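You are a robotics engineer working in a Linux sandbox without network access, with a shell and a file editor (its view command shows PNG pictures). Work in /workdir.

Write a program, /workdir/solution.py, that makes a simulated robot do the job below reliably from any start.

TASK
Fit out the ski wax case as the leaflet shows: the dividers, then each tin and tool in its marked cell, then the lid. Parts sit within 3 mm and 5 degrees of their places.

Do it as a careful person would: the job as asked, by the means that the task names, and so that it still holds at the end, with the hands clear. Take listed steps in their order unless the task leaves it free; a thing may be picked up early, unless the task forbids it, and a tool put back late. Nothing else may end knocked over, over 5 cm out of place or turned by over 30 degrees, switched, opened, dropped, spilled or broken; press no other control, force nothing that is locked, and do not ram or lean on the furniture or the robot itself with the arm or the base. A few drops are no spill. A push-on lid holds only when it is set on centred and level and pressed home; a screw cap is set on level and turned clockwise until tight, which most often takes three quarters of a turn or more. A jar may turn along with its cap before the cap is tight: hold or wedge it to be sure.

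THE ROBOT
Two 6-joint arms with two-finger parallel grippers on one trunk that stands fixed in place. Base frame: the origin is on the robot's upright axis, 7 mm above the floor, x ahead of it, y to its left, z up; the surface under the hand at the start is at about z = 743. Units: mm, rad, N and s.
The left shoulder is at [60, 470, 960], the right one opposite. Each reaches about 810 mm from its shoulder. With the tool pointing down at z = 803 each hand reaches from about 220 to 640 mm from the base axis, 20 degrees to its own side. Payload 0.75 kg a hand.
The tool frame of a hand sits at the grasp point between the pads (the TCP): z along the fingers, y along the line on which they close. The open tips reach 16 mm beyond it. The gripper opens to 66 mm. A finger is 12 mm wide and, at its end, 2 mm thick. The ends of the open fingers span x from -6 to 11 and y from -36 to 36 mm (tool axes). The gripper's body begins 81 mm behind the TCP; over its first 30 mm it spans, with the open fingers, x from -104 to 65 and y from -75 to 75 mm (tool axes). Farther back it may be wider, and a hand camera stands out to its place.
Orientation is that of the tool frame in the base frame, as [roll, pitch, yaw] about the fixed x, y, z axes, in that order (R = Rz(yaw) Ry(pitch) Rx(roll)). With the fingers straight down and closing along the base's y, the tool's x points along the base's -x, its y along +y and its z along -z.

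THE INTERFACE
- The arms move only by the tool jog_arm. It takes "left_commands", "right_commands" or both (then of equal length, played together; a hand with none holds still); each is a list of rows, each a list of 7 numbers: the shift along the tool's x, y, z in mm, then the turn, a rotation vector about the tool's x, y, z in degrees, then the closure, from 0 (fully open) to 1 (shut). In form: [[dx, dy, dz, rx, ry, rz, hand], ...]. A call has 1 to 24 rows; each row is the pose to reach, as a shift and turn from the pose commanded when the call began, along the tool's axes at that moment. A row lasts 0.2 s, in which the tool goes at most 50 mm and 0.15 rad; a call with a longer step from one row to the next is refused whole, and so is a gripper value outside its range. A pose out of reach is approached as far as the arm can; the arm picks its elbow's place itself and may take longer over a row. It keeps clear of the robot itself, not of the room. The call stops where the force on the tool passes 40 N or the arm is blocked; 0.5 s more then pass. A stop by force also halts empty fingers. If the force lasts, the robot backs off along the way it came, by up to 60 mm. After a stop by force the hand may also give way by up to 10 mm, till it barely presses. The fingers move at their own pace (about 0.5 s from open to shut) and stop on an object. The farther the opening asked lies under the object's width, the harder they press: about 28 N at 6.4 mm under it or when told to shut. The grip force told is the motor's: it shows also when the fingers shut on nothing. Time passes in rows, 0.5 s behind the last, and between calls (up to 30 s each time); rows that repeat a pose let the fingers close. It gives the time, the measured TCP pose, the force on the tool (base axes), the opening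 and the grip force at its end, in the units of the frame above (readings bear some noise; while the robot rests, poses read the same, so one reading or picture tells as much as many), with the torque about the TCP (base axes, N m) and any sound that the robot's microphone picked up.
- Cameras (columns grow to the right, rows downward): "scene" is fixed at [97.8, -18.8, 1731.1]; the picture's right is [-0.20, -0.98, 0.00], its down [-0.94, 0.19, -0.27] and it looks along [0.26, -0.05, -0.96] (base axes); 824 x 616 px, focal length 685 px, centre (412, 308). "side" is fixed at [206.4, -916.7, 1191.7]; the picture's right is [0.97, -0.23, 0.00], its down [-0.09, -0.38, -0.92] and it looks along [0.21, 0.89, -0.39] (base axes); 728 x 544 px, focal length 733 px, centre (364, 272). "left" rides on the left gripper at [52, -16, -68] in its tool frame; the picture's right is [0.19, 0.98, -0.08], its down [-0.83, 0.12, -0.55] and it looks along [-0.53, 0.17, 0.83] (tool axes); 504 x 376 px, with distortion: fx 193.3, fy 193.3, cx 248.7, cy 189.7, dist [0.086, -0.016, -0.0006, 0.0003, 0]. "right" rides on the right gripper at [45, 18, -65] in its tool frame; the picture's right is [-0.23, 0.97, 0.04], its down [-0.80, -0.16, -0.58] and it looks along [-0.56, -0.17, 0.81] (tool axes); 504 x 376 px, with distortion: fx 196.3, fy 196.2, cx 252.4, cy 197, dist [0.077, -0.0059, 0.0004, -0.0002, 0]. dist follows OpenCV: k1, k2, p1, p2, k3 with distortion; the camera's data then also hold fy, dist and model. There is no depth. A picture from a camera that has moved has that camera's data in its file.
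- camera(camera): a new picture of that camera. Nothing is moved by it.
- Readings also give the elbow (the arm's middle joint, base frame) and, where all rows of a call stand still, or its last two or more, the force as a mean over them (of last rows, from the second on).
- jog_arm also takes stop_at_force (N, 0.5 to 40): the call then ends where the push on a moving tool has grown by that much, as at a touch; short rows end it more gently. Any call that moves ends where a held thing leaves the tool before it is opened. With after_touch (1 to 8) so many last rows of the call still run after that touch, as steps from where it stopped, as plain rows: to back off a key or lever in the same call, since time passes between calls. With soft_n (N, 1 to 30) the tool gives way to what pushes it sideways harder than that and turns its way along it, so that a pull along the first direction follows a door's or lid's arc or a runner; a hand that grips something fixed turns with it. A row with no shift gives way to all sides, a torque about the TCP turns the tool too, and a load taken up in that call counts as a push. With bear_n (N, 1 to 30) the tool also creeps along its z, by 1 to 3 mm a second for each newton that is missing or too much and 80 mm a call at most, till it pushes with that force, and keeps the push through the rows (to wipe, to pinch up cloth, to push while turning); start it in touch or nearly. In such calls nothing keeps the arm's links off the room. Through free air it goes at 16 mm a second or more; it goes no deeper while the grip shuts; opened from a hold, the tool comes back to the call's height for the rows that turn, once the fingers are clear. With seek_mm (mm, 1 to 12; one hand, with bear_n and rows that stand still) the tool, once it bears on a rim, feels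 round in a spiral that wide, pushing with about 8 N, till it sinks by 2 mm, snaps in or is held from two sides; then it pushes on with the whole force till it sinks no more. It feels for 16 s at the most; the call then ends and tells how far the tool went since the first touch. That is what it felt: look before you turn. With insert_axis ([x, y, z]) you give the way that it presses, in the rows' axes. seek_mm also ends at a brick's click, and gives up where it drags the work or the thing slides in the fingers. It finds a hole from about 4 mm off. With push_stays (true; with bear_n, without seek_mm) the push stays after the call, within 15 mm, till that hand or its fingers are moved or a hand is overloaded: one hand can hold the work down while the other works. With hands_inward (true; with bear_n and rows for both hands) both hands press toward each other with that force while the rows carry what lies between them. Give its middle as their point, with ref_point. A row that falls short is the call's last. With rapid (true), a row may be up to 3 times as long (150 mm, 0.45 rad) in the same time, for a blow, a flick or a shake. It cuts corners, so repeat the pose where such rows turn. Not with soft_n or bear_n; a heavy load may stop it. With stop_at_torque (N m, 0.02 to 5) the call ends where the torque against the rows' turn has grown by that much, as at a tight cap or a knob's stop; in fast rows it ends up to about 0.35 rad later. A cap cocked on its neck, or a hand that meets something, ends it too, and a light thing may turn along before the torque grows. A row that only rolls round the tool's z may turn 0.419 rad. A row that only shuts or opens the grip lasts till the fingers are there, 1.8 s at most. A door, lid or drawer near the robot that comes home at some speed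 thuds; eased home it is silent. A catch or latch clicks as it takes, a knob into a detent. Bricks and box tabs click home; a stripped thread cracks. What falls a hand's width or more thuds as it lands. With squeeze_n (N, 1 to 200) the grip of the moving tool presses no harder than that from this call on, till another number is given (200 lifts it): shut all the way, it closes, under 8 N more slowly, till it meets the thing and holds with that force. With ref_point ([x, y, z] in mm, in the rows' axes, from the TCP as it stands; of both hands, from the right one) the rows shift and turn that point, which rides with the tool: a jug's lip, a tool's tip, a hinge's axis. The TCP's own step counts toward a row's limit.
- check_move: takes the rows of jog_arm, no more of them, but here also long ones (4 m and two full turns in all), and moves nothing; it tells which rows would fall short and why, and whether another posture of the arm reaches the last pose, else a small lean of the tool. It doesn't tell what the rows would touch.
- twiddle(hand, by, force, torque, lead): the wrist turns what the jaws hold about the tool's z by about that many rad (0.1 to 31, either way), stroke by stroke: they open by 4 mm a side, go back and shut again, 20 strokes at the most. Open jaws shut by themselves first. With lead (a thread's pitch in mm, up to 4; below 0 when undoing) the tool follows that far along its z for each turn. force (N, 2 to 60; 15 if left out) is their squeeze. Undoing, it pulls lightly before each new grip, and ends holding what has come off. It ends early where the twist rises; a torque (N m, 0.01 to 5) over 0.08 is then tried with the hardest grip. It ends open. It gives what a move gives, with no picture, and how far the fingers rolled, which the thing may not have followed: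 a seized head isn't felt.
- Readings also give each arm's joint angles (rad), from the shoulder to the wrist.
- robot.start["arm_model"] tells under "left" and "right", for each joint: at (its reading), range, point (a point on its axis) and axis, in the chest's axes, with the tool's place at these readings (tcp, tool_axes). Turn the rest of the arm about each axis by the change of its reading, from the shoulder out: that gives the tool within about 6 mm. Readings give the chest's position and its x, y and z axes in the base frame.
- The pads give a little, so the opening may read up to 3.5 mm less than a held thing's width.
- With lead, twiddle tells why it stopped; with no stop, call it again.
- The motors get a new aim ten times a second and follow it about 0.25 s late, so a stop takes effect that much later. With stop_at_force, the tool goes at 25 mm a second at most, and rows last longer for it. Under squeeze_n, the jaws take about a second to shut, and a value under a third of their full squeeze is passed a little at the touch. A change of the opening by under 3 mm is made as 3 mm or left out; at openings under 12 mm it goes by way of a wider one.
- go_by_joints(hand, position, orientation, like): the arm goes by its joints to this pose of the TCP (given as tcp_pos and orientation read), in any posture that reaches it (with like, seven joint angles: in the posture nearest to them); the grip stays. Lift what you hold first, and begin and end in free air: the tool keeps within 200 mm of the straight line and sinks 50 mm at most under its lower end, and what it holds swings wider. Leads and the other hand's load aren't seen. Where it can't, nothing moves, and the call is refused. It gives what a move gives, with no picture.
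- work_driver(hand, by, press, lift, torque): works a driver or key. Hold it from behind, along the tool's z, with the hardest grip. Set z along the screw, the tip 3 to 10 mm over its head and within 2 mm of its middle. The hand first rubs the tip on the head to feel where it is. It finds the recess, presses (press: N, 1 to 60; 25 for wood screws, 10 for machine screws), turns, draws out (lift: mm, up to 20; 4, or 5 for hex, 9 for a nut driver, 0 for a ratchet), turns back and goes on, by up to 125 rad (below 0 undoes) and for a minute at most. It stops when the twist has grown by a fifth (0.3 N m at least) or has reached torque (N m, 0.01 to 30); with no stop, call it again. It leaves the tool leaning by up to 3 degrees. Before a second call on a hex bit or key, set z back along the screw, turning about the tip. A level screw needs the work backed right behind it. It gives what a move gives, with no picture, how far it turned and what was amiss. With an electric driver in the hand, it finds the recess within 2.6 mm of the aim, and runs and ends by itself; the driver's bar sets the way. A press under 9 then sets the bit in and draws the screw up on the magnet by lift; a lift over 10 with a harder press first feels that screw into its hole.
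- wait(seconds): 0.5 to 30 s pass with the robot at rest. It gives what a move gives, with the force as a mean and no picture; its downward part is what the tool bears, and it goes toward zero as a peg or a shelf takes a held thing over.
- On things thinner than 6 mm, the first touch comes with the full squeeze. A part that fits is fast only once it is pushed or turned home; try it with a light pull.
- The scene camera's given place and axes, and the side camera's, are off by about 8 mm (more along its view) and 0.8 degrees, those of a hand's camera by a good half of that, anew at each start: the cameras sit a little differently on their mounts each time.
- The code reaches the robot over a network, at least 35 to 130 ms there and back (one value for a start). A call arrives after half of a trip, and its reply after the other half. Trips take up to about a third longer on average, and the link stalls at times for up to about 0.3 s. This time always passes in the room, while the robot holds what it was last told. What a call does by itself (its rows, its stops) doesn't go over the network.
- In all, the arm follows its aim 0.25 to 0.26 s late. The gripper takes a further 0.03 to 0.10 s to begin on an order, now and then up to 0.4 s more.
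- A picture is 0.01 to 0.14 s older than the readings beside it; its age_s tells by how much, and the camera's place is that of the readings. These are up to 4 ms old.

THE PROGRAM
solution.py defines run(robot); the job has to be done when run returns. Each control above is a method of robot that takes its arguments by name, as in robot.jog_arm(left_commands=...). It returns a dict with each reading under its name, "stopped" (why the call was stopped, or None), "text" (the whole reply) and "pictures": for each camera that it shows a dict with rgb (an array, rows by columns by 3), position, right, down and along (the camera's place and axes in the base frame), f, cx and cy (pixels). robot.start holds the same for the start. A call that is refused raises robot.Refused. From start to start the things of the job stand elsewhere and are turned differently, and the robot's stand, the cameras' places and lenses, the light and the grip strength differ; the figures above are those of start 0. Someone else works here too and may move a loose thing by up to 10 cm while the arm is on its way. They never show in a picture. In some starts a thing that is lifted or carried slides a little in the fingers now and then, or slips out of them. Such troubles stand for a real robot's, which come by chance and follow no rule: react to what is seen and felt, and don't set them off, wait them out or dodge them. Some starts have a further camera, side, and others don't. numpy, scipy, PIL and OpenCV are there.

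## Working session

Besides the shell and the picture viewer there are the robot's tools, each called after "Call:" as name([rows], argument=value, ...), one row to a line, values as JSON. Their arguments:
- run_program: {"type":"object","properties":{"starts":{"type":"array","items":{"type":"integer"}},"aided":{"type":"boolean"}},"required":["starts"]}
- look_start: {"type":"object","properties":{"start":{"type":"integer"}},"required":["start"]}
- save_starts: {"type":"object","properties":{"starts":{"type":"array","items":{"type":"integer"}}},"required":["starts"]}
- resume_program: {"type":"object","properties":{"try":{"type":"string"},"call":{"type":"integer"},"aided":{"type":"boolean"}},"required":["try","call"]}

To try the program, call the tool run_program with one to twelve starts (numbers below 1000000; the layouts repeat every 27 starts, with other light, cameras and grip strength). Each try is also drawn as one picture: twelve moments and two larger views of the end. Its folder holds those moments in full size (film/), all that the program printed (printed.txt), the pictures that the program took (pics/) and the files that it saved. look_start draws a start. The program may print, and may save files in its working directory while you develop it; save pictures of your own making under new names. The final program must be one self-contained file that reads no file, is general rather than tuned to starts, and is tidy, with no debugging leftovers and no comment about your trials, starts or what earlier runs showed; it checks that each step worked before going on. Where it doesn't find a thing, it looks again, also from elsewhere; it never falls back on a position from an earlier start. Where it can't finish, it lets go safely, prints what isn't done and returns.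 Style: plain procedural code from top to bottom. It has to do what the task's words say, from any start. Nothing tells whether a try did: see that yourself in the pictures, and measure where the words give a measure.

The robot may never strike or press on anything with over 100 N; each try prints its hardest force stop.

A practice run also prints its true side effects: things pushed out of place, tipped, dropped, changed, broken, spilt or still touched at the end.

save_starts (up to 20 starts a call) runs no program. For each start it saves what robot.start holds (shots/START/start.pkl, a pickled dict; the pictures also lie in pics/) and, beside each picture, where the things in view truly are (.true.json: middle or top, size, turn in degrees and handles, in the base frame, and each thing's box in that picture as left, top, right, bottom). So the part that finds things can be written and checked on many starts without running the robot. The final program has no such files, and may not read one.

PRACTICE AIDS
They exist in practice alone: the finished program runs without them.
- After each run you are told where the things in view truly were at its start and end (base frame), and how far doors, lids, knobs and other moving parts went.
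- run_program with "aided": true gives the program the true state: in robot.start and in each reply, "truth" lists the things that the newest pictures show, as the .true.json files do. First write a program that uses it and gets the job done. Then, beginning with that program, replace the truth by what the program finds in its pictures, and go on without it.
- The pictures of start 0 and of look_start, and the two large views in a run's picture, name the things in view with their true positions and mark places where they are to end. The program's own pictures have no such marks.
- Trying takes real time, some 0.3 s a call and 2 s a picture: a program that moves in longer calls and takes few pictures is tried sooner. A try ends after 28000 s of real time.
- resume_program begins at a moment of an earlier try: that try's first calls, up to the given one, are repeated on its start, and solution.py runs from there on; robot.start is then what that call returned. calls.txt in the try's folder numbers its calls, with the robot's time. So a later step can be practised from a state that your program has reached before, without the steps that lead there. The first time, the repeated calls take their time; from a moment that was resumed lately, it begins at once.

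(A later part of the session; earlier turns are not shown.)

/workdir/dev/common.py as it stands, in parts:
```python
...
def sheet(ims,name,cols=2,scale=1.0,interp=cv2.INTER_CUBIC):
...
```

View /workdir/v/a.png

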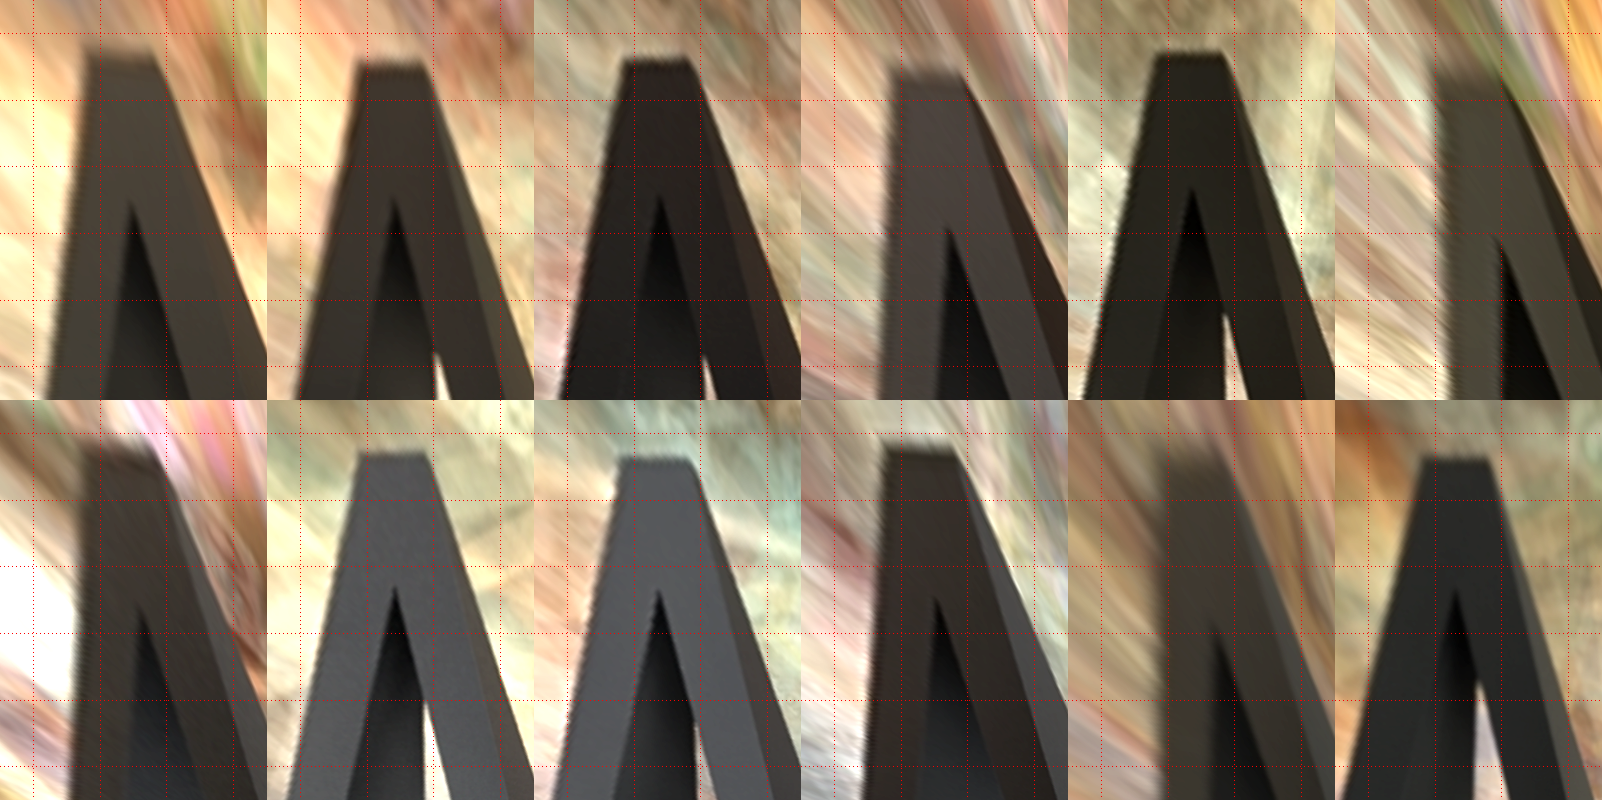

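```bash
cd /workdir && ls dev runs shots | head -120 && cat dev/base0.py
```

```text
dev:
Ts.pkl
Ts2.pkl
__pycache__
ba1.py
ba2.py
base0.py
cal1.pkl
cal1.py
cal2.py
cal3.pkl
cal3.py
col1.py
common.py
fin.pkl
fin1.py
kin0.py
ov.py
ov2.py
ov3.py
vis0.py

runs:
003_start21
005_start0
006_start0
007_start11
007_start12
007_start19
007_start2
007_start22
007_start9
008_start1

shots:
0
1
10
11
12
13
14
15
16
17
18
19
2
20
21
22
23
24
25
26
27
28
29
3
30
31
32
33
34
35
36
37
38
39
4
40
41
42
43
44
45
46
47
48
49
5
50
51
52
53
54
55
56
57
58
59
6
60
61
62
63
64
65
7
75
8
9
import numpy as np, pickle, time
from scipy.spatial.transform import Rotation as Rot
np.set_printoptions(suppress=True,precision=2,linewidth=200)
DOWN=np.diag([-1.,1,-1])
SH={'left':np.array([60,470.1,960.]),'right':np.array([60,-469.9,960.])}
SG={'left':np.array([-1,1,1,-1,1,-1.]),'right':np.ones(6)}
LO=np.array([-3.054,-1.815,.035,-3.054,-1.8326,-3.054]);HI=np.array([3.054,1.2217,3.1067,3.054,2.199,3.054])
def rz(a): c,s=np.cos(a),np.sin(a); return np.array([[c,-s,0],[s,c,0],[0,0,1.]])
def ry(a): c,s=np.cos(a),np.sin(a); return np.array([[c,0,s],[0,1.,0],[-s,0,c]])
def rx(a): c,s=np.cos(a),np.sin(a); return np.array([[1.,0,0],[0,c,-s],[0,s,c]])
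D=np.pi/180
def fk(h,q):
    R=rz(q[0])@ry(q[1]); p=SH[h]+R@[59.55,0,300]; R=R@ry(q[2]); p=p+R@[0,0,300]; R=R@rz(q[3])@ry(q[4])@rz(q[5]); return p+R@[0,0,199.8],R
def ik(h,p,R):
    w=p-R[:,2]*199.8-SH[h]; q0=np.arctan2(w[1],w[0]); r=np.hypot(w[0],w[1]); d=np.linalg.norm(w)
    a=np.hypot(59.55,300); b=300; o=np.arctan2(59.55,300)
    c=(d*d-a*a-b*b)/(2*a*b)
    if abs(c)>1: return None
    e=np.arccos(c); q1=np.arctan2(r,w[2])-np.arctan2(b*np.sin(e),a+b*np.cos(e))-o; q2=e+o
    M=(rz(q0)@ry(q1+q2)).T@R
    return np.array([q0,q1,q2,np.arctan2(M[1,2],M[0,2]),np.arccos(M[2,2]),np.arctan2(M[2,1],-M[2,0])])
class X:
    def __init__(s,robot):
        s.robot=robot; s.r=robot.start; s.cmd={}; s.log=[]; s.pics=[]; s.g={'left':0,'right':0}
    def pose(s,h): return np.array(s.r[h+'_tcp_pos']),Rot.from_euler('xyz',s.r[h+'_orientation']).as_matrix()
    def rec(s,h,r,tag=''):
        s.r=r; s.log.append(dict(h=h,tag=tag,cmd=s.cmd[h],qc=ik(h,*s.cmd[h]),qm=ik(h,*s.pose(h)),pose=s.pose(h),r=r))
        if r['stopped']: print('STOP',r['stopped'])
    def goto(s,h,p,R,tag='goto'):
        p=np.array(p,float)
        r=s.robot.go_by_joints(hand=h,position=list(p),orientation=list(Rot.from_matrix(R).as_euler('xyz')),like=list(np.insert(ik(h,p,R)*SG[h],2,0)))
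        s.cmd[h]=(p,R); s.rec(h,r,tag)
    def rows(s,h,poses,g=None,tag='',**kw):
        if g is not None: s.g[h]=g
        for k in range(0,len(poses),24):
            p0,R0=s.cmd[h]
            rows=[list(R0.T@(p-p0))+list(Rot.from_matrix(R0.T@R).as_rotvec()/D)+[s.g[h]] for p,R in poses[k:k+24]]
            r=s.robot.jog_arm(**{h+'_commands':rows},**kw); s.cmd[h]=poses[k:k+24][-1]; s.rec(h,r,tag)
        return r
    def move(s,h,p,R,g=None,tag='',hold=0,step=35,**kw):
        p=np.array(p,float); p0,R0=s.cmd[h]; w=Rot.from_matrix(R0.T@R).as_rotvec()
        n=int(max(np.linalg.norm(p-p0)/step,np.linalg.norm(w)/0.12))+1
        P=[(p0+(p-p0)*i/n,R0@Rot.from_rotvec(w*i/n).as_matrix()) for i in range(1,n+1)]
        for a in P:
            q=ik(h,*a)
            if q is None or (q<LO).any() or (q>HI).any() or q[2]<0.45: print('unreachable',h,p); return None
        return s.rows(h,P+P[-1:]*hold,g,tag,**kw)
    def pic(s,c,tag=''):
        r=s.robot.camera(camera=c); s.pics.append(dict(cam=c,tag=tag,pic=r['pictures'][c],truth=r.get('truth'),r={k:v for k,v in s.r.items() if k!='pictures'})); return r['pictures'][c]
    def save(s): pickle.dump(dict(log=s.log,pics=s.pics,start=s.robot.start),open('log.pkl','wb'))
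```

```bash
cd /workdir && cat dev/common.py dev/vis0.py dev/cal1.py dev/cal3.py dev/col1.py
```

```text
import pickle,json,glob,cv2,numpy as np,os
def truth(s):
    th={}
    for f in glob.glob(f'/workdir/shots/{s}/pics/*.true.json'):
        for t in json.load(open(f))['things']: th[(t['name'],tuple(t['centre']))]=t
    return [th[k] for k in sorted(th)]
def start(s): return pickle.load(open(f'/workdir/shots/{s}/start.pkl','rb'))
def allstarts(): return sorted(int(x) for x in os.listdir('/workdir/shots'))
def sheet(ims,name,cols=2,scale=1.0,interp=cv2.INTER_CUBIC):
    ims=[cv2.resize(np.ascontiguousarray(i),None,fx=scale,fy=scale,interpolation=interp) if scale!=1 else i for i in ims]
    ims=[np.dstack([i]*3) if i.ndim==2 else i for i in ims]
    h=max(i.shape[0] for i in ims); w=max(i.shape[1] for i in ims)
    rows=(len(ims)+cols-1)//cols
    o=np.zeros((rows*h,cols*w,3),np.uint8)
    for k,i in enumerate(ims): o[k//cols*h:k//cols*h+i.shape[0],k%cols*w:k%cols*w+i.shape[1]]=np.clip(i,0,255)
    cv2.imwrite(f'/workdir/v/{name}.png',o[...,::-1])
import numpy as np, cv2
from scipy.spatial.transform import Rotation as Rot
from scipy.ndimage import gaussian_filter1d
def pose(R=np.eye(3),p=(0,0,0)):
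    T=np.eye(4);T[:3,:3]=R;T[:3,3]=p;return T
def twist(v): return pose(Rot.from_rotvec(v[3:]).as_matrix(),v[:3])
def untwist(T): return np.r_[T[:3,3],Rot.from_matrix(T[:3,:3]).as_rotvec()]
inv=np.linalg.inv
def app(T,p): return np.asarray(p,float)@T[:3,:3].T+T[:3,3]
def campose(c):
    u,_,v=np.linalg.svd(np.array([c['right'],c['down'],c['along']]).T); return pose(u@v,c['position'])
def project(c,v):
    z=np.maximum(v[...,2],1e-3);a=v[...,0]/z;b=v[...,1]/z
    if 'dist' in c:
        k1,k2,p1,p2=c['dist'][:4]; r2=np.minimum(a*a+b*b,3.0);k=1+k1*r2+k2*r2*r2
        a,b=a*k+2*p1*a*b+p2*(r2+2*a*a),b*k+p1*(r2+2*b*b)+2*p2*a*b
    return np.stack([a*c['f']+c['cx'],b*c.get('fy',c['f'])+c['cy']],-1)
def sample(img,px,interp=cv2.INTER_LINEAR):
    px=np.clip(px,-1e4,1e4).astype('f'); return cv2.remap(img,px[...,0],px[...,1],interp)
def rect(c,T,z,x0,x1,y0,y1,res):
    X,Y=np.meshgrid(np.arange(x0,x1,res),np.arange(y1,y0,-res))
    return sample(c['rgb'],project(c,app(T,np.stack([X,Y,X*0+z],-1))),cv2.INTER_CUBIC)
def edges(c,T,P,N,r,thr=8):
    img=c['rgb'].astype('f'); v=app(T,P); px=project(c,v)
    t=project(c,app(T,P+np.cross(N,[0,0,1])*.1))-px; n=t[:,::-1]*[1,-1]; n/=np.linalg.norm(n,axis=1)[:,None]+1e-12
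    n*=np.sign(((project(c,app(T,P+N*.1))-px)*n).sum(1))[:,None]
    s=np.arange(-r-1,r+1.01,.25)
    pr=sum(sample(img,px[:,None]+n[:,None]*s[:,None]+n[:,None,::-1]*[k,-k]) for k in(-1,0,1))/3
    g=gaussian_filter1d(pr,3,axis=1,order=1)*4
    m=np.linalg.norm(g,axis=2)
    i=(m*np.exp(-.5*(s/r/1.2)**2))[:,4:-4].argmax(1)+4; k=np.arange(len(P))
    for _ in range(3): i=np.clip(i+np.where(m[k,i+1]>m[k,i],1,np.where(m[k,i-1]>m[k,i],-1,0)),1,len(s)-2)
    a,b,d=m[k,i-1],m[k,i],m[k,i+1]; off=s[i]+.25*.5*(a-d)/(a-2*b+d-1e-9)
    ok=(b>thr)&(b>=a)&(b>=d)&(v[:,2]>10)&(px>r+2).all(1)&(px<np.array(img.shape[1::-1])-r-3).all(1)&((v[:,:2]**2).sum(1)<2.9*v[:,2]**2)
    return px+n*off[:,None],n,ok,pr[:,0],pr[:,-1]
def rectedges(x,y,w,h,z,n=10):
    P=[];N=[];u=(np.arange(n)+.5)/n*1.7-.85
    for s in(-1,1):
        P+=[[x+s*w/2,y+a*h/2,z] for a in u];N+=[[s,0,0]]*n
        P+=[[x+a*w/2,y+s*h/2,z] for a in u];N+=[[0,s,0]]*n
    return np.array(P,float),np.array(N,float)
from common import *
from vis0 import *
from base0 import ik,fk,rz,D
from scipy.optimize import least_squares
np.set_printoptions(suppress=True,precision=2,linewidth=200)
LAB=[(x,y*45,w,h) for x,w,h in((-64.4,26,20),(-19.4,26,20),(45.1,58,16)) for y in(-1,0,1)]
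COL=[(70,110,200),(90,180,110),(200,200,200),(200,190,40),(230,90,90),(170,100,210)]+[(190,180,150)]*3
E=[rectedges(*a,6) for a in LAB];P=np.vstack([e[0] for e in E]);N=np.vstack([e[1] for e in E])
tm=np.zeros((130,170,3),'u1');tm[:]=(110,75,50)
for (x,y,w,h),c in zip(LAB,COL): tm[int(65-y-h/2):int(65-y+h/2),int(85+x-w/2):int(85+x+w/2)]=c
tm=cv2.resize(tm,None,fx=.5,fy=.5,interpolation=cv2.INTER_AREA)
def loadpics(run,h):
    o=[]
    for f in sorted(glob.glob(f'../runs/{run}/pics/*_{h}.json'))[1:]:
        c={k:np.array(v) if isinstance(v,list) else v for k,v in json.load(open(f)).items()};c['rgb']=cv2.imread(f[:-4]+'png')[...,::-1].copy();c['cx']-=.4;c['cy']-=.4;o.append(c)
    return o
def fitcase(c,T0,M):
    cc=dict(c);cc['rgb']=cv2.GaussianBlur(np.where(M[...,None]>0,np.array([110,75,50],'u1'),c['rgb']),(0,0),1)
    best=(-1,)
    for a in np.arange(-9,10,3)*D:
        r=rect(cc,T0@pose(rz(a)),6,-125,125,-105,105,2);r[r.max(2)==0]=(110,75,50)
        _,v,_,l=cv2.minMaxLoc(cv2.matchTemplate(r,tm,cv2.TM_CCOEFF_NORMED))
        if v>best[0]:best=(v,T0@pose(rz(a))@pose(p=[l[0]*2-40,40-l[1]*2,0]))
    T=best[1]
    for r in(8,6,4,3,2,2):
        q,n,ok,_,_=edges(c,T,P,N,r,12); ok&=~sample(M,q[None],cv2.INTER_NEAREST)[0].astype(bool)
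        if ok.sum()<130: return
        f=lambda x:np.r_[((project(c,app(T@twist(x),P[ok]))-q[ok])*n[ok]).sum(1)+.25,x/[3,3,1,.02,.02,.02]*r/20]
        s=least_squares(f,np.zeros(6),loss='cauchy',f_scale=r/5,x_scale=[1,1,1,.01,.01,.01]);T=T@twist(s.x)
    if np.percentile(abs(s.fun),75)<.35: return T
if __name__=='__main__':
  out={}
  for s in (2,11,12,19,9,22):
    tr={t['name']:t for t in truth(s)};k=tr['green project board']['size'][0]/713*.988
    t=tr['ski wax case'];C=pose(rz(t['yaw']*D),t['centre'][:2]+[t['foot_top_z'][0]]);S=np.diag([k,k,k,1]);st=start(s)
    for h in('left','right'):
        V=loadpics(f'007_start{s}',h);m=st['arm_model'][h]
        Mt=inv(pose(np.array(m['tool_axes']).T,np.array(m['tcp'])+st['chest position']))@campose(st['pictures'][h])
        g=np.sort([v['rgb'].max(2) for v in V[:16]],0)[-4]; M=cv2.dilate((g<75).astype('u1'),np.ones((11,11),'u1'))
        o=[]
        for c in V[:16]:
            T=fitcase(c,inv(campose(c))@C@S,M)
            if T is not None: o.append((campose(c)@inv(Mt),T@inv(S)))
        out[s,h]=(C,Mt,o);print(s,h,len(o),np.mean([Rot.from_matrix((C@inv(T)@inv(Mt)@inv(H))[:3,:3]).as_rotvec()/D for H,T in o],0),np.std([Rot.from_matrix((C@inv(T)@inv(Mt)@inv(H))[:3,:3]).as_rotvec()/D for H,T in o],0),np.mean([(C@inv(T)@inv(Mt)-H)[:3,3] for H,T in o],0))
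  pickle.dump(out,open('cal1.pkl','wb'))
from cal2 import *
np.set_printoptions(precision=1)
sig=np.zeros(31)
for n in names: a,b,v=names[n];sig[a:b]=v
X=[]
for (s,h),(C,Mt,o) in out.items():
    Q=[ik(h,H[:3,3],H[:3,:3]) for H,_ in o];G=[grav(h,q) for q in Q];SGN=[np.tanh(g/.05)*[0,0,0,1,1,0] for g in G]
    def f(u):
        return np.r_[np.concatenate([untwist(inv(model(h,q,g,u*sig,Mt,sg)@inv(Mt))@C@inv(T)@inv(Mt))/[.3,.3,.3,.002,.002,.002] for q,g,sg,(H,T) in zip(Q,G,SGN,o)]),u]
    r=least_squares(f,np.zeros(31),max_nfev=4);r=least_squares(f,r.x,max_nfev=15,loss='cauchy',f_scale=2);x=r.x*sig;e=r.fun[:-31].reshape(-1,6)
    print(s,h[0],np.linalg.norm(e[:,:3],axis=1)*.3,(x[28:30]/D).round(2),(x[13:17]/D).round(2));X.append(x)
    if (s,h) in((22,'right'),(11,'left')): print(np.array(Q).T[3:])
np.set_printoptions(precision=3);print(np.mean(X,0),np.std(X,0))
pickle.dump(dict(zip(out,X)),open('cal3.pkl','wb'))
from common import *
from vis0 import *
from base0 import rz,D,ik,fk,SH
from scipy.optimize import least_squares
import itertools
np.set_printoptions(suppress=True,precision=2,linewidth=200)
def corners(t):
    s=np.array(t['size'])/2
    if 'tin' in t['name']: a=np.arange(24)*np.pi/12;P=np.array([[s[0]*np.cos(b),s[0]*np.sin(b),z] for b in a for z in(-s[2],s[2])])
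    else: P=np.array(list(itertools.product((-1,1),repeat=3)))*s
    return P@rz(t['yaw']*D).T+t['centre']
def truecam(s):
    c=start(s)['pictures']['scene'];T=[t for t in json.load(open(f'/workdir/shots/{s}/pics/000_scene.true.json'))['things'] if t['tilt']==0 and 'tin' not in t['name'] and min(t['box'])>1 and t['box'][2]<822 and t['box'][3]<614]
    def f(x):
        W=inv(campose(c)@twist(x));o=[]
        for t in T: p=project(c,app(W,corners(t)));o+=list(np.r_[p.min(0),p.max(0)]-t['box'])
        return np.r_[o,x/[8,8,12,.014,.014,.014]*.5]
    r=least_squares(f,np.zeros(6),x_scale=[1,1,1,.001,.001,.001],loss='soft_l1');return campose(c)@twist(r.x),r
def armmask(d,c,W):
    m=np.zeros(c['rgb'].shape[:2],'u1')
    for h in('left','right'):
        H=pose(Rot.from_euler('xyz',d[h+'_orientation']).as_matrix(),d[h+'_tcp_pos'])
        for B in([(-50,70),(-78,78),(-130,-60)],[(-115,0),(-35,35),(-150,-70)],[(-55,55),(-55,55),(-260,-80)],[(-15,30),(-65,65),(-80,16)]):
            cv2.fillConvexPoly(m,cv2.convexHull(project(c,app(W@H,list(itertools.product(*B)))).astype('i')),1)
        a,b=project(c,app(W,[app(H,[0,0,-200]),d[h+'_elbow']])).astype(int);cv2.line(m,a,b,1,int(c['f']/7))
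    return m
if __name__=='__main__':
  cams={};C={};X=[]
  for s in allstarts():
    d=start(s);c=d['pictures']['scene'];Tc,r=truecam(s);cams[s]=Tc;W=inv(Tc);m=armmask(d,c,W);X.append(np.r_[r.x,np.abs(r.fun).mean()])
    for t in truth(s):
        if t['tilt']>3: continue
        a,b,h=np.array(t['size'])/2;n=t['name'];u=np.linspace(-1,1,20);o=u*0
        F={n:np.c_[u*a*.9,o,o+h]}
        if 'tin' in n: F={n:np.c_[a*.8*np.cos(u*3),a*.8*np.sin(u*3),o+h]}
        if 'flask' in n: F={n:np.c_[np.sign(u)*a*.8,u*b*.5,o+h*.4],'cap':np.c_[u*5,o,o+h]}
        if 'lid' in n: F={n:np.c_[u*a*.8,o+b*.5,o+h*.55],'knob':np.c_[u*8,o,o+h]}
        if n=='ski wax case': F={'rim':np.c_[u*a*.8,np.sign(u)*b*.84,o+h],'floor':np.c_[u*a*.6,np.sign(u)*b*.27,o-h*.62]}
        if 'board' in n: F={'felt':np.c_[u*a*.8,o-b*.85,o],'brim':np.c_[u*a*.9,o-b+4,o]}
        for k,P in F.items():
            px=project(c,app(W,P@rz(t['yaw']*D).T+t['centre']))[None]-.5
            ok=sample(1-m,px,cv2.INTER_NEAREST)[0]>0
            if ok.mean()>.7: C.setdefault(k,[]).append(np.median(sample(c['rgb'],px)[0][ok],0))
  pickle.dump(cams,open('cams.pkl','wb'));print(np.std(X,0)*[1,1,1,57,57,57,1],np.mean(X,0)[-1])
  for k,v in C.items():
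    hsv=cv2.cvtColor(np.array(v,'f')[None]/255,cv2.COLOR_RGB2HSV)[0];hsv[:,0]=(hsv[:,0]+40)%360-40
    print('%-22s'%k,len(v),*[np.percentile(hsv[:,i]*(1,100,100)[i],[0,10,50,90,100]).round().astype(int) for i in range(3)])
  sheet([np.vstack([np.pad(np.array(v,'u1'),((0,70-len(v)),(0,0)))[None] for v in C.values()])],'a',1,16,cv2.INTER_NEAREST)
```

```bash
cd /workdir/dev && cat cal2.py fin1.py && sed -i "s/if t\['tilt'\]==0 and 'tin' not in/if 'box' in t and t['tilt']==0 and 'tin' not in/" col1.py && time python col1.py
```

```text
from common import *
from vis0 import *
from base0 import *
from scipy.optimize import least_squares
out=pickle.load(open('cal1.pkl','rb'))
def chain(h,q):
    R=np.eye(3);p=SH[h].copy();A=[];P=[]
    for f,a,off in zip((rz,ry,ry,rz,ry,rz),q,([0,0,0],[59.55,0,300],[0,0,300],[0,0,0],[0,0,0],[0,0,199.8])):
        A.append(R[:,2 if f is rz else 1]);P.append(p);R=R@f(a);p=p+R@off
    return np.array(A),np.array(P),pose(R,p)
def grav(h,q):
    A,P,H=chain(h,q);M=[(1,(P[1]+P[2])/2,.9),(2,(P[2]+P[3])/2,.8),(5,P[3]+H[:3,2]*85,.85)]
    return np.array([sum(m*np.cross(c-P[j],[0,0,-.00981])@A[j] for k,c,m in M if j<=k) for j in range(6)])
names=dict(bt=(0,3,10),br=(3,6,.03),dq=(6,12,.05),fl=(12,18,.01),ct=(18,21,5),cr=(21,24,.02),sc=(24,25,.02),bl=(25,31,.01))
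def model(h,q,g,x,Mt,sg):
    p,R=fk(h,q+x[6:12]+x[12:18]*g+x[25:31]*sg);B=pose(p=SH[h]);return B@twist(x[:6])@inv(B)@pose(R,p)@pose(p=x[18:21])@Mt@twist(np.r_[0,0,0,Mt[:3,:3].T@x[21:24]])
if __name__=='__main__':
 for use in (['bt','dq','ct','cr','sc'],['bt','br','dq','ct','cr','sc'],['bt','br','dq','fl','ct','cr','sc'],['bt','br','dq','fl','ct','cr','sc','bl']):
  print(use)
  for (s,h),(C,Mt,o) in out.items():
    sig=np.zeros(31)
    for n in use: a,b,v=names[n];sig[a:b]=v
    Q=[ik(h,H[:3,3],H[:3,:3]) for H,_ in o];G=[grav(h,q) for q in Q];SGN=[np.sign(Q[i]-Q[i-1]) for i in range(len(Q))]
    def f(u):
        return np.r_[np.concatenate([untwist(inv(model(h,q,g,u*sig,Mt,sg)@inv(Mt))@C@inv(T)@inv(Mt))/[.3,.3,.3,.002,.002,.002] for q,g,sg,(H,T) in zip(Q,G,SGN,o)]),u]
    r=least_squares(f,np.zeros(31),max_nfev=6);x=r.x*sig;e=r.fun[:-31].reshape(-1,6)
    print(s,h[0],'rms %.2f mm %.2f deg'%(e[:,:3].std()*.3,e[:,3:].std()*.002/D),*([] if len(use)<7 else [x[25:]/D] if len(use)==8 else [x[:3].round(0),(x[3:6]/D).round(1),(x[6:12]/D).round(1),(x[13:17]/D).round(1),x[18:21].round(1),(x[21:24]/D).round(1),x[24].round(3)]))
from cal1 import *
out=pickle.load(open('cal1.pkl','rb'));XX=pickle.load(open('cal3.pkl','rb'))
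views=[]
for (s,h),(C,Mt,o) in out.items():
    if (s,h) in((22,'right'),(11,'left')): continue
    x=XX[s,h];M=pose(p=x[18:21])@Mt@twist(np.r_[0,0,0,Mt[:3,:3].T@x[21:24]])
    V=loadpics(f'007_start{s}',h)
    c=dict(V[0]);c['rgb']=np.mean([v['rgb'] for v in V[:16]],0).astype('u1');views.append((s,h,M,66,c))
    for v,w in zip(V[17:21],(49.3,32.7,13.2,0)): views.append((s,h,M,w,v))
pickle.dump(views,open('fin.pkl','wb'))
ims=[]
for s,h,M,w,c in views[:30:5]:
    for sg in(-1,1):
        T=inv(M)@pose(np.array([[1,0,0],[0,0,1],[0,1,0.]]).T,[0,sg*w/2,0])
        r=np.clip(rect(c,T,0,-15,25,-35,25,.15)*1.8,0,255).astype('u1')
        for a in range(-10,25,10): r[::4,int((a+15)/.15)]=(255,0,0)
        for a in range(-30,25,10): r[int((25-a)/.15),::4]=(255,0,0)
        ims.append(r)
sheet(ims,'a',6)
sheet([v[4]['rgb'] for v in views[5:10]]+[start(21)['pictures']['side']['rgb'][:188,380:632].repeat(2,0).repeat(2,1)],'b',3)
[13.17 15.66 10.25  0.92  0.76  0.56  1.32] 2.4260421624192228
blue wax tin           60 [192 199 212 221 241] [ 1 21 36 49 59] [ 77  86  97 100 100]
felt                   28 [ 74  81 103 132 148] [ 8 23 29 36 41] [20 21 26 37 43]
brim                   27 [14 26 35 47 52] [21 35 45 52 58] [48 71 83 92 95]
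green wax tin          55 [ 91 111 128 144 157] [17 21 31 39 47] [ 62  77  91 100 100]
long divider           88 [31 40 51 60 64] [10 16 26 36 43] [ 83  89  98 100 100]
orange cleaner flask   32 [16 22 33 38 50] [44 54 69 82 86] [ 75  90  98 100 100]
cap                    36 [-25   0  43 242 300] [ 0  0  1  7 11] [ 71  94 100 100 100]
purple wax tin         60 [-36 273 289 300 309] [ 0 20 31 41 46] [ 71  83  95 100 100]
red wax tin            60 [-18  -7   4  18  43] [12 31 48 59 65] [ 78  89  98 100 100]
short divider          94 [14 19 29 35 51] [30 38 45 54 62] [ 72  80  90  99 100]
rim                    21 [ 6 14 22 29 32] [32 37 45 49 56] [35 43 50 63 70]
floor                  23 [ 4 14 23 29 31] [34 38 48 55 58] [43 43 52 61 67]
waxing cork            51 [25 36 46 58 60] [15 19 33 48 55] [ 75  87  95 100 100]
white wax tin          52 [-24   0  95 269 306] [ 0  0  3  7 11] [ 79  91 100 100 100]
yellow wax tin         53 [38 51 60 70 87] [ 4  9 23 39 50] [ 76  91  99 100 100]
knob                   45 [35 37 43 50 53] [58 65 75 86 94] [ 59  66  73  88 100]
black ski brush        38 [-10  28 115 242 304] [ 1  3 10 20 24] [26 29 39 48 75]
wax case lid           43 [14 16 24 32 33] [43 53 62 73 78] [ 62  70  78  91 100]Traceback (most recent call last):
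  File "/workdir/dev/col1.py", line 48, in <module>
    sheet([np.vstack([np.pad(np.array(v,'u1'),((0,70-len(v)),(0,0)))[None] for v in C.values()])],'a',1,16,cv2.INTER_NEAREST)
                      ~~~~~~^^^^^^^^^^^^^^^^^^^^^^^^^^^^^^^^^^^^^^^^
    pad_width = _as_pairs(pad_width, array.ndim, as_index=True)
    raise ValueError("index can't contain negative values")
ValueError: index can't contain negative values

real	0m2.524s
user	0m2.574s
sys	0m0.124s
```

View /workdir/start0/pics/000_scene.png

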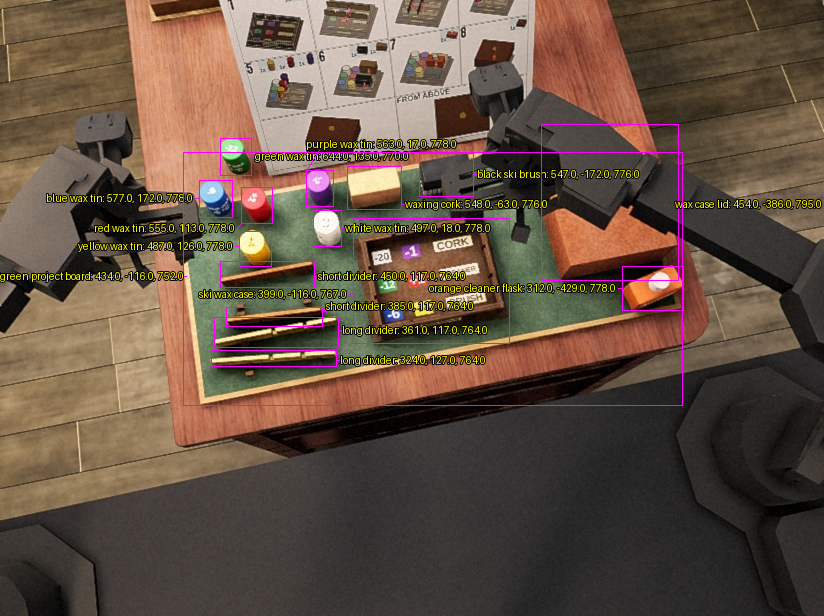

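View /workdir/start0/pics/000_side.png

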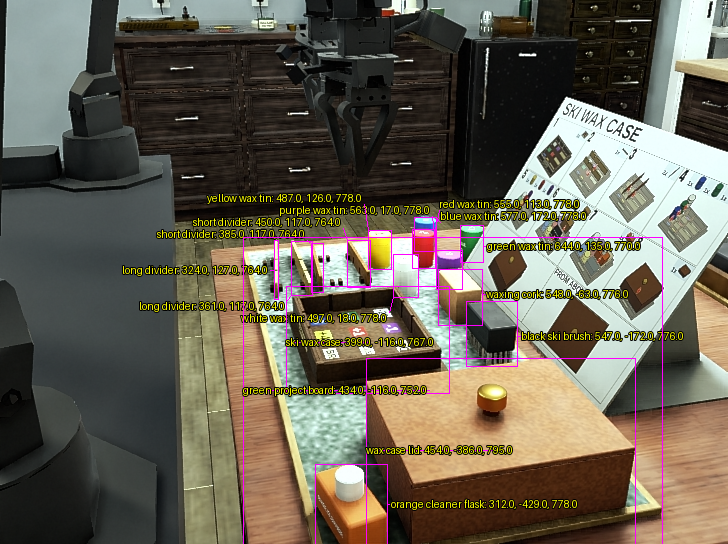

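```bash
cd /workdir/dev && cat > t.py <<'E'
from common import *
L=pickle.load(open('../runs/005_start0/log.pkl','rb'))
ims=[]
for i in (3,20,22,24):
    ims.append(list(L[i]['pictures'].values())[0]['rgb'])
P=pickle.load(open('../runs/006_start0/log.pkl','rb'))
print(len(P['pics']),[ (p['cam'],p['tag']) for p in P['pics']])
for i in (2,10): ims.append(P['pics'][i]['pic']['rgb'])
sheet(ims,'a',3)
E
python t.py
```

```text
63 [('scene', ''), ('right', ''), ('right', ''), ('right', ''), ('right', ''), ('right', ''), ('right', ''), ('right', ''), ('right', ''), ('right', ''), ('right', ''), ('right', ''), ('right', ''), ('right', ''), ('right', ''), ('right', ''), ('right', ''), ('right', ''), ('right', ''), ('right', ''), ('right', 'f'), ('right', 'j0'), ('right', 'j0'), ('right', 'j0'), ('right', 'j0'), ('right', 'j0'), ('right', 'j0'), ('right', 'j0'), ('right', 'j1'), ('right', 'j1'), ('right', 'j1'), ('right', 'j1'), ('right', 'j1'), ('right', 'j1'), ('right', 'j1'), ('right', 'j2'), ('right', 'j2'), ('right', 'j2'), ('right', 'j2'), ('right', 'j2'), ('right', 'j2'), ('right', 'j2'), ('right', 'j3'), ('right', 'j3'), ('right', 'j3'), ('right', 'j3'), ('right', 'j3'), ('right', 'j3'), ('right', 'j3'), ('right', 'j4'), ('right', 'j4'), ('right', 'j4'), ('right', 'j4'), ('right', 'j4'), ('right', 'j4'), ('right', 'j4'), ('right', 'j5'), ('right', 'j5'), ('right', 'j5'), ('right', 'j5'), ('right', 'j5'), ('right', 'j5'), ('right', 'j5')]
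```

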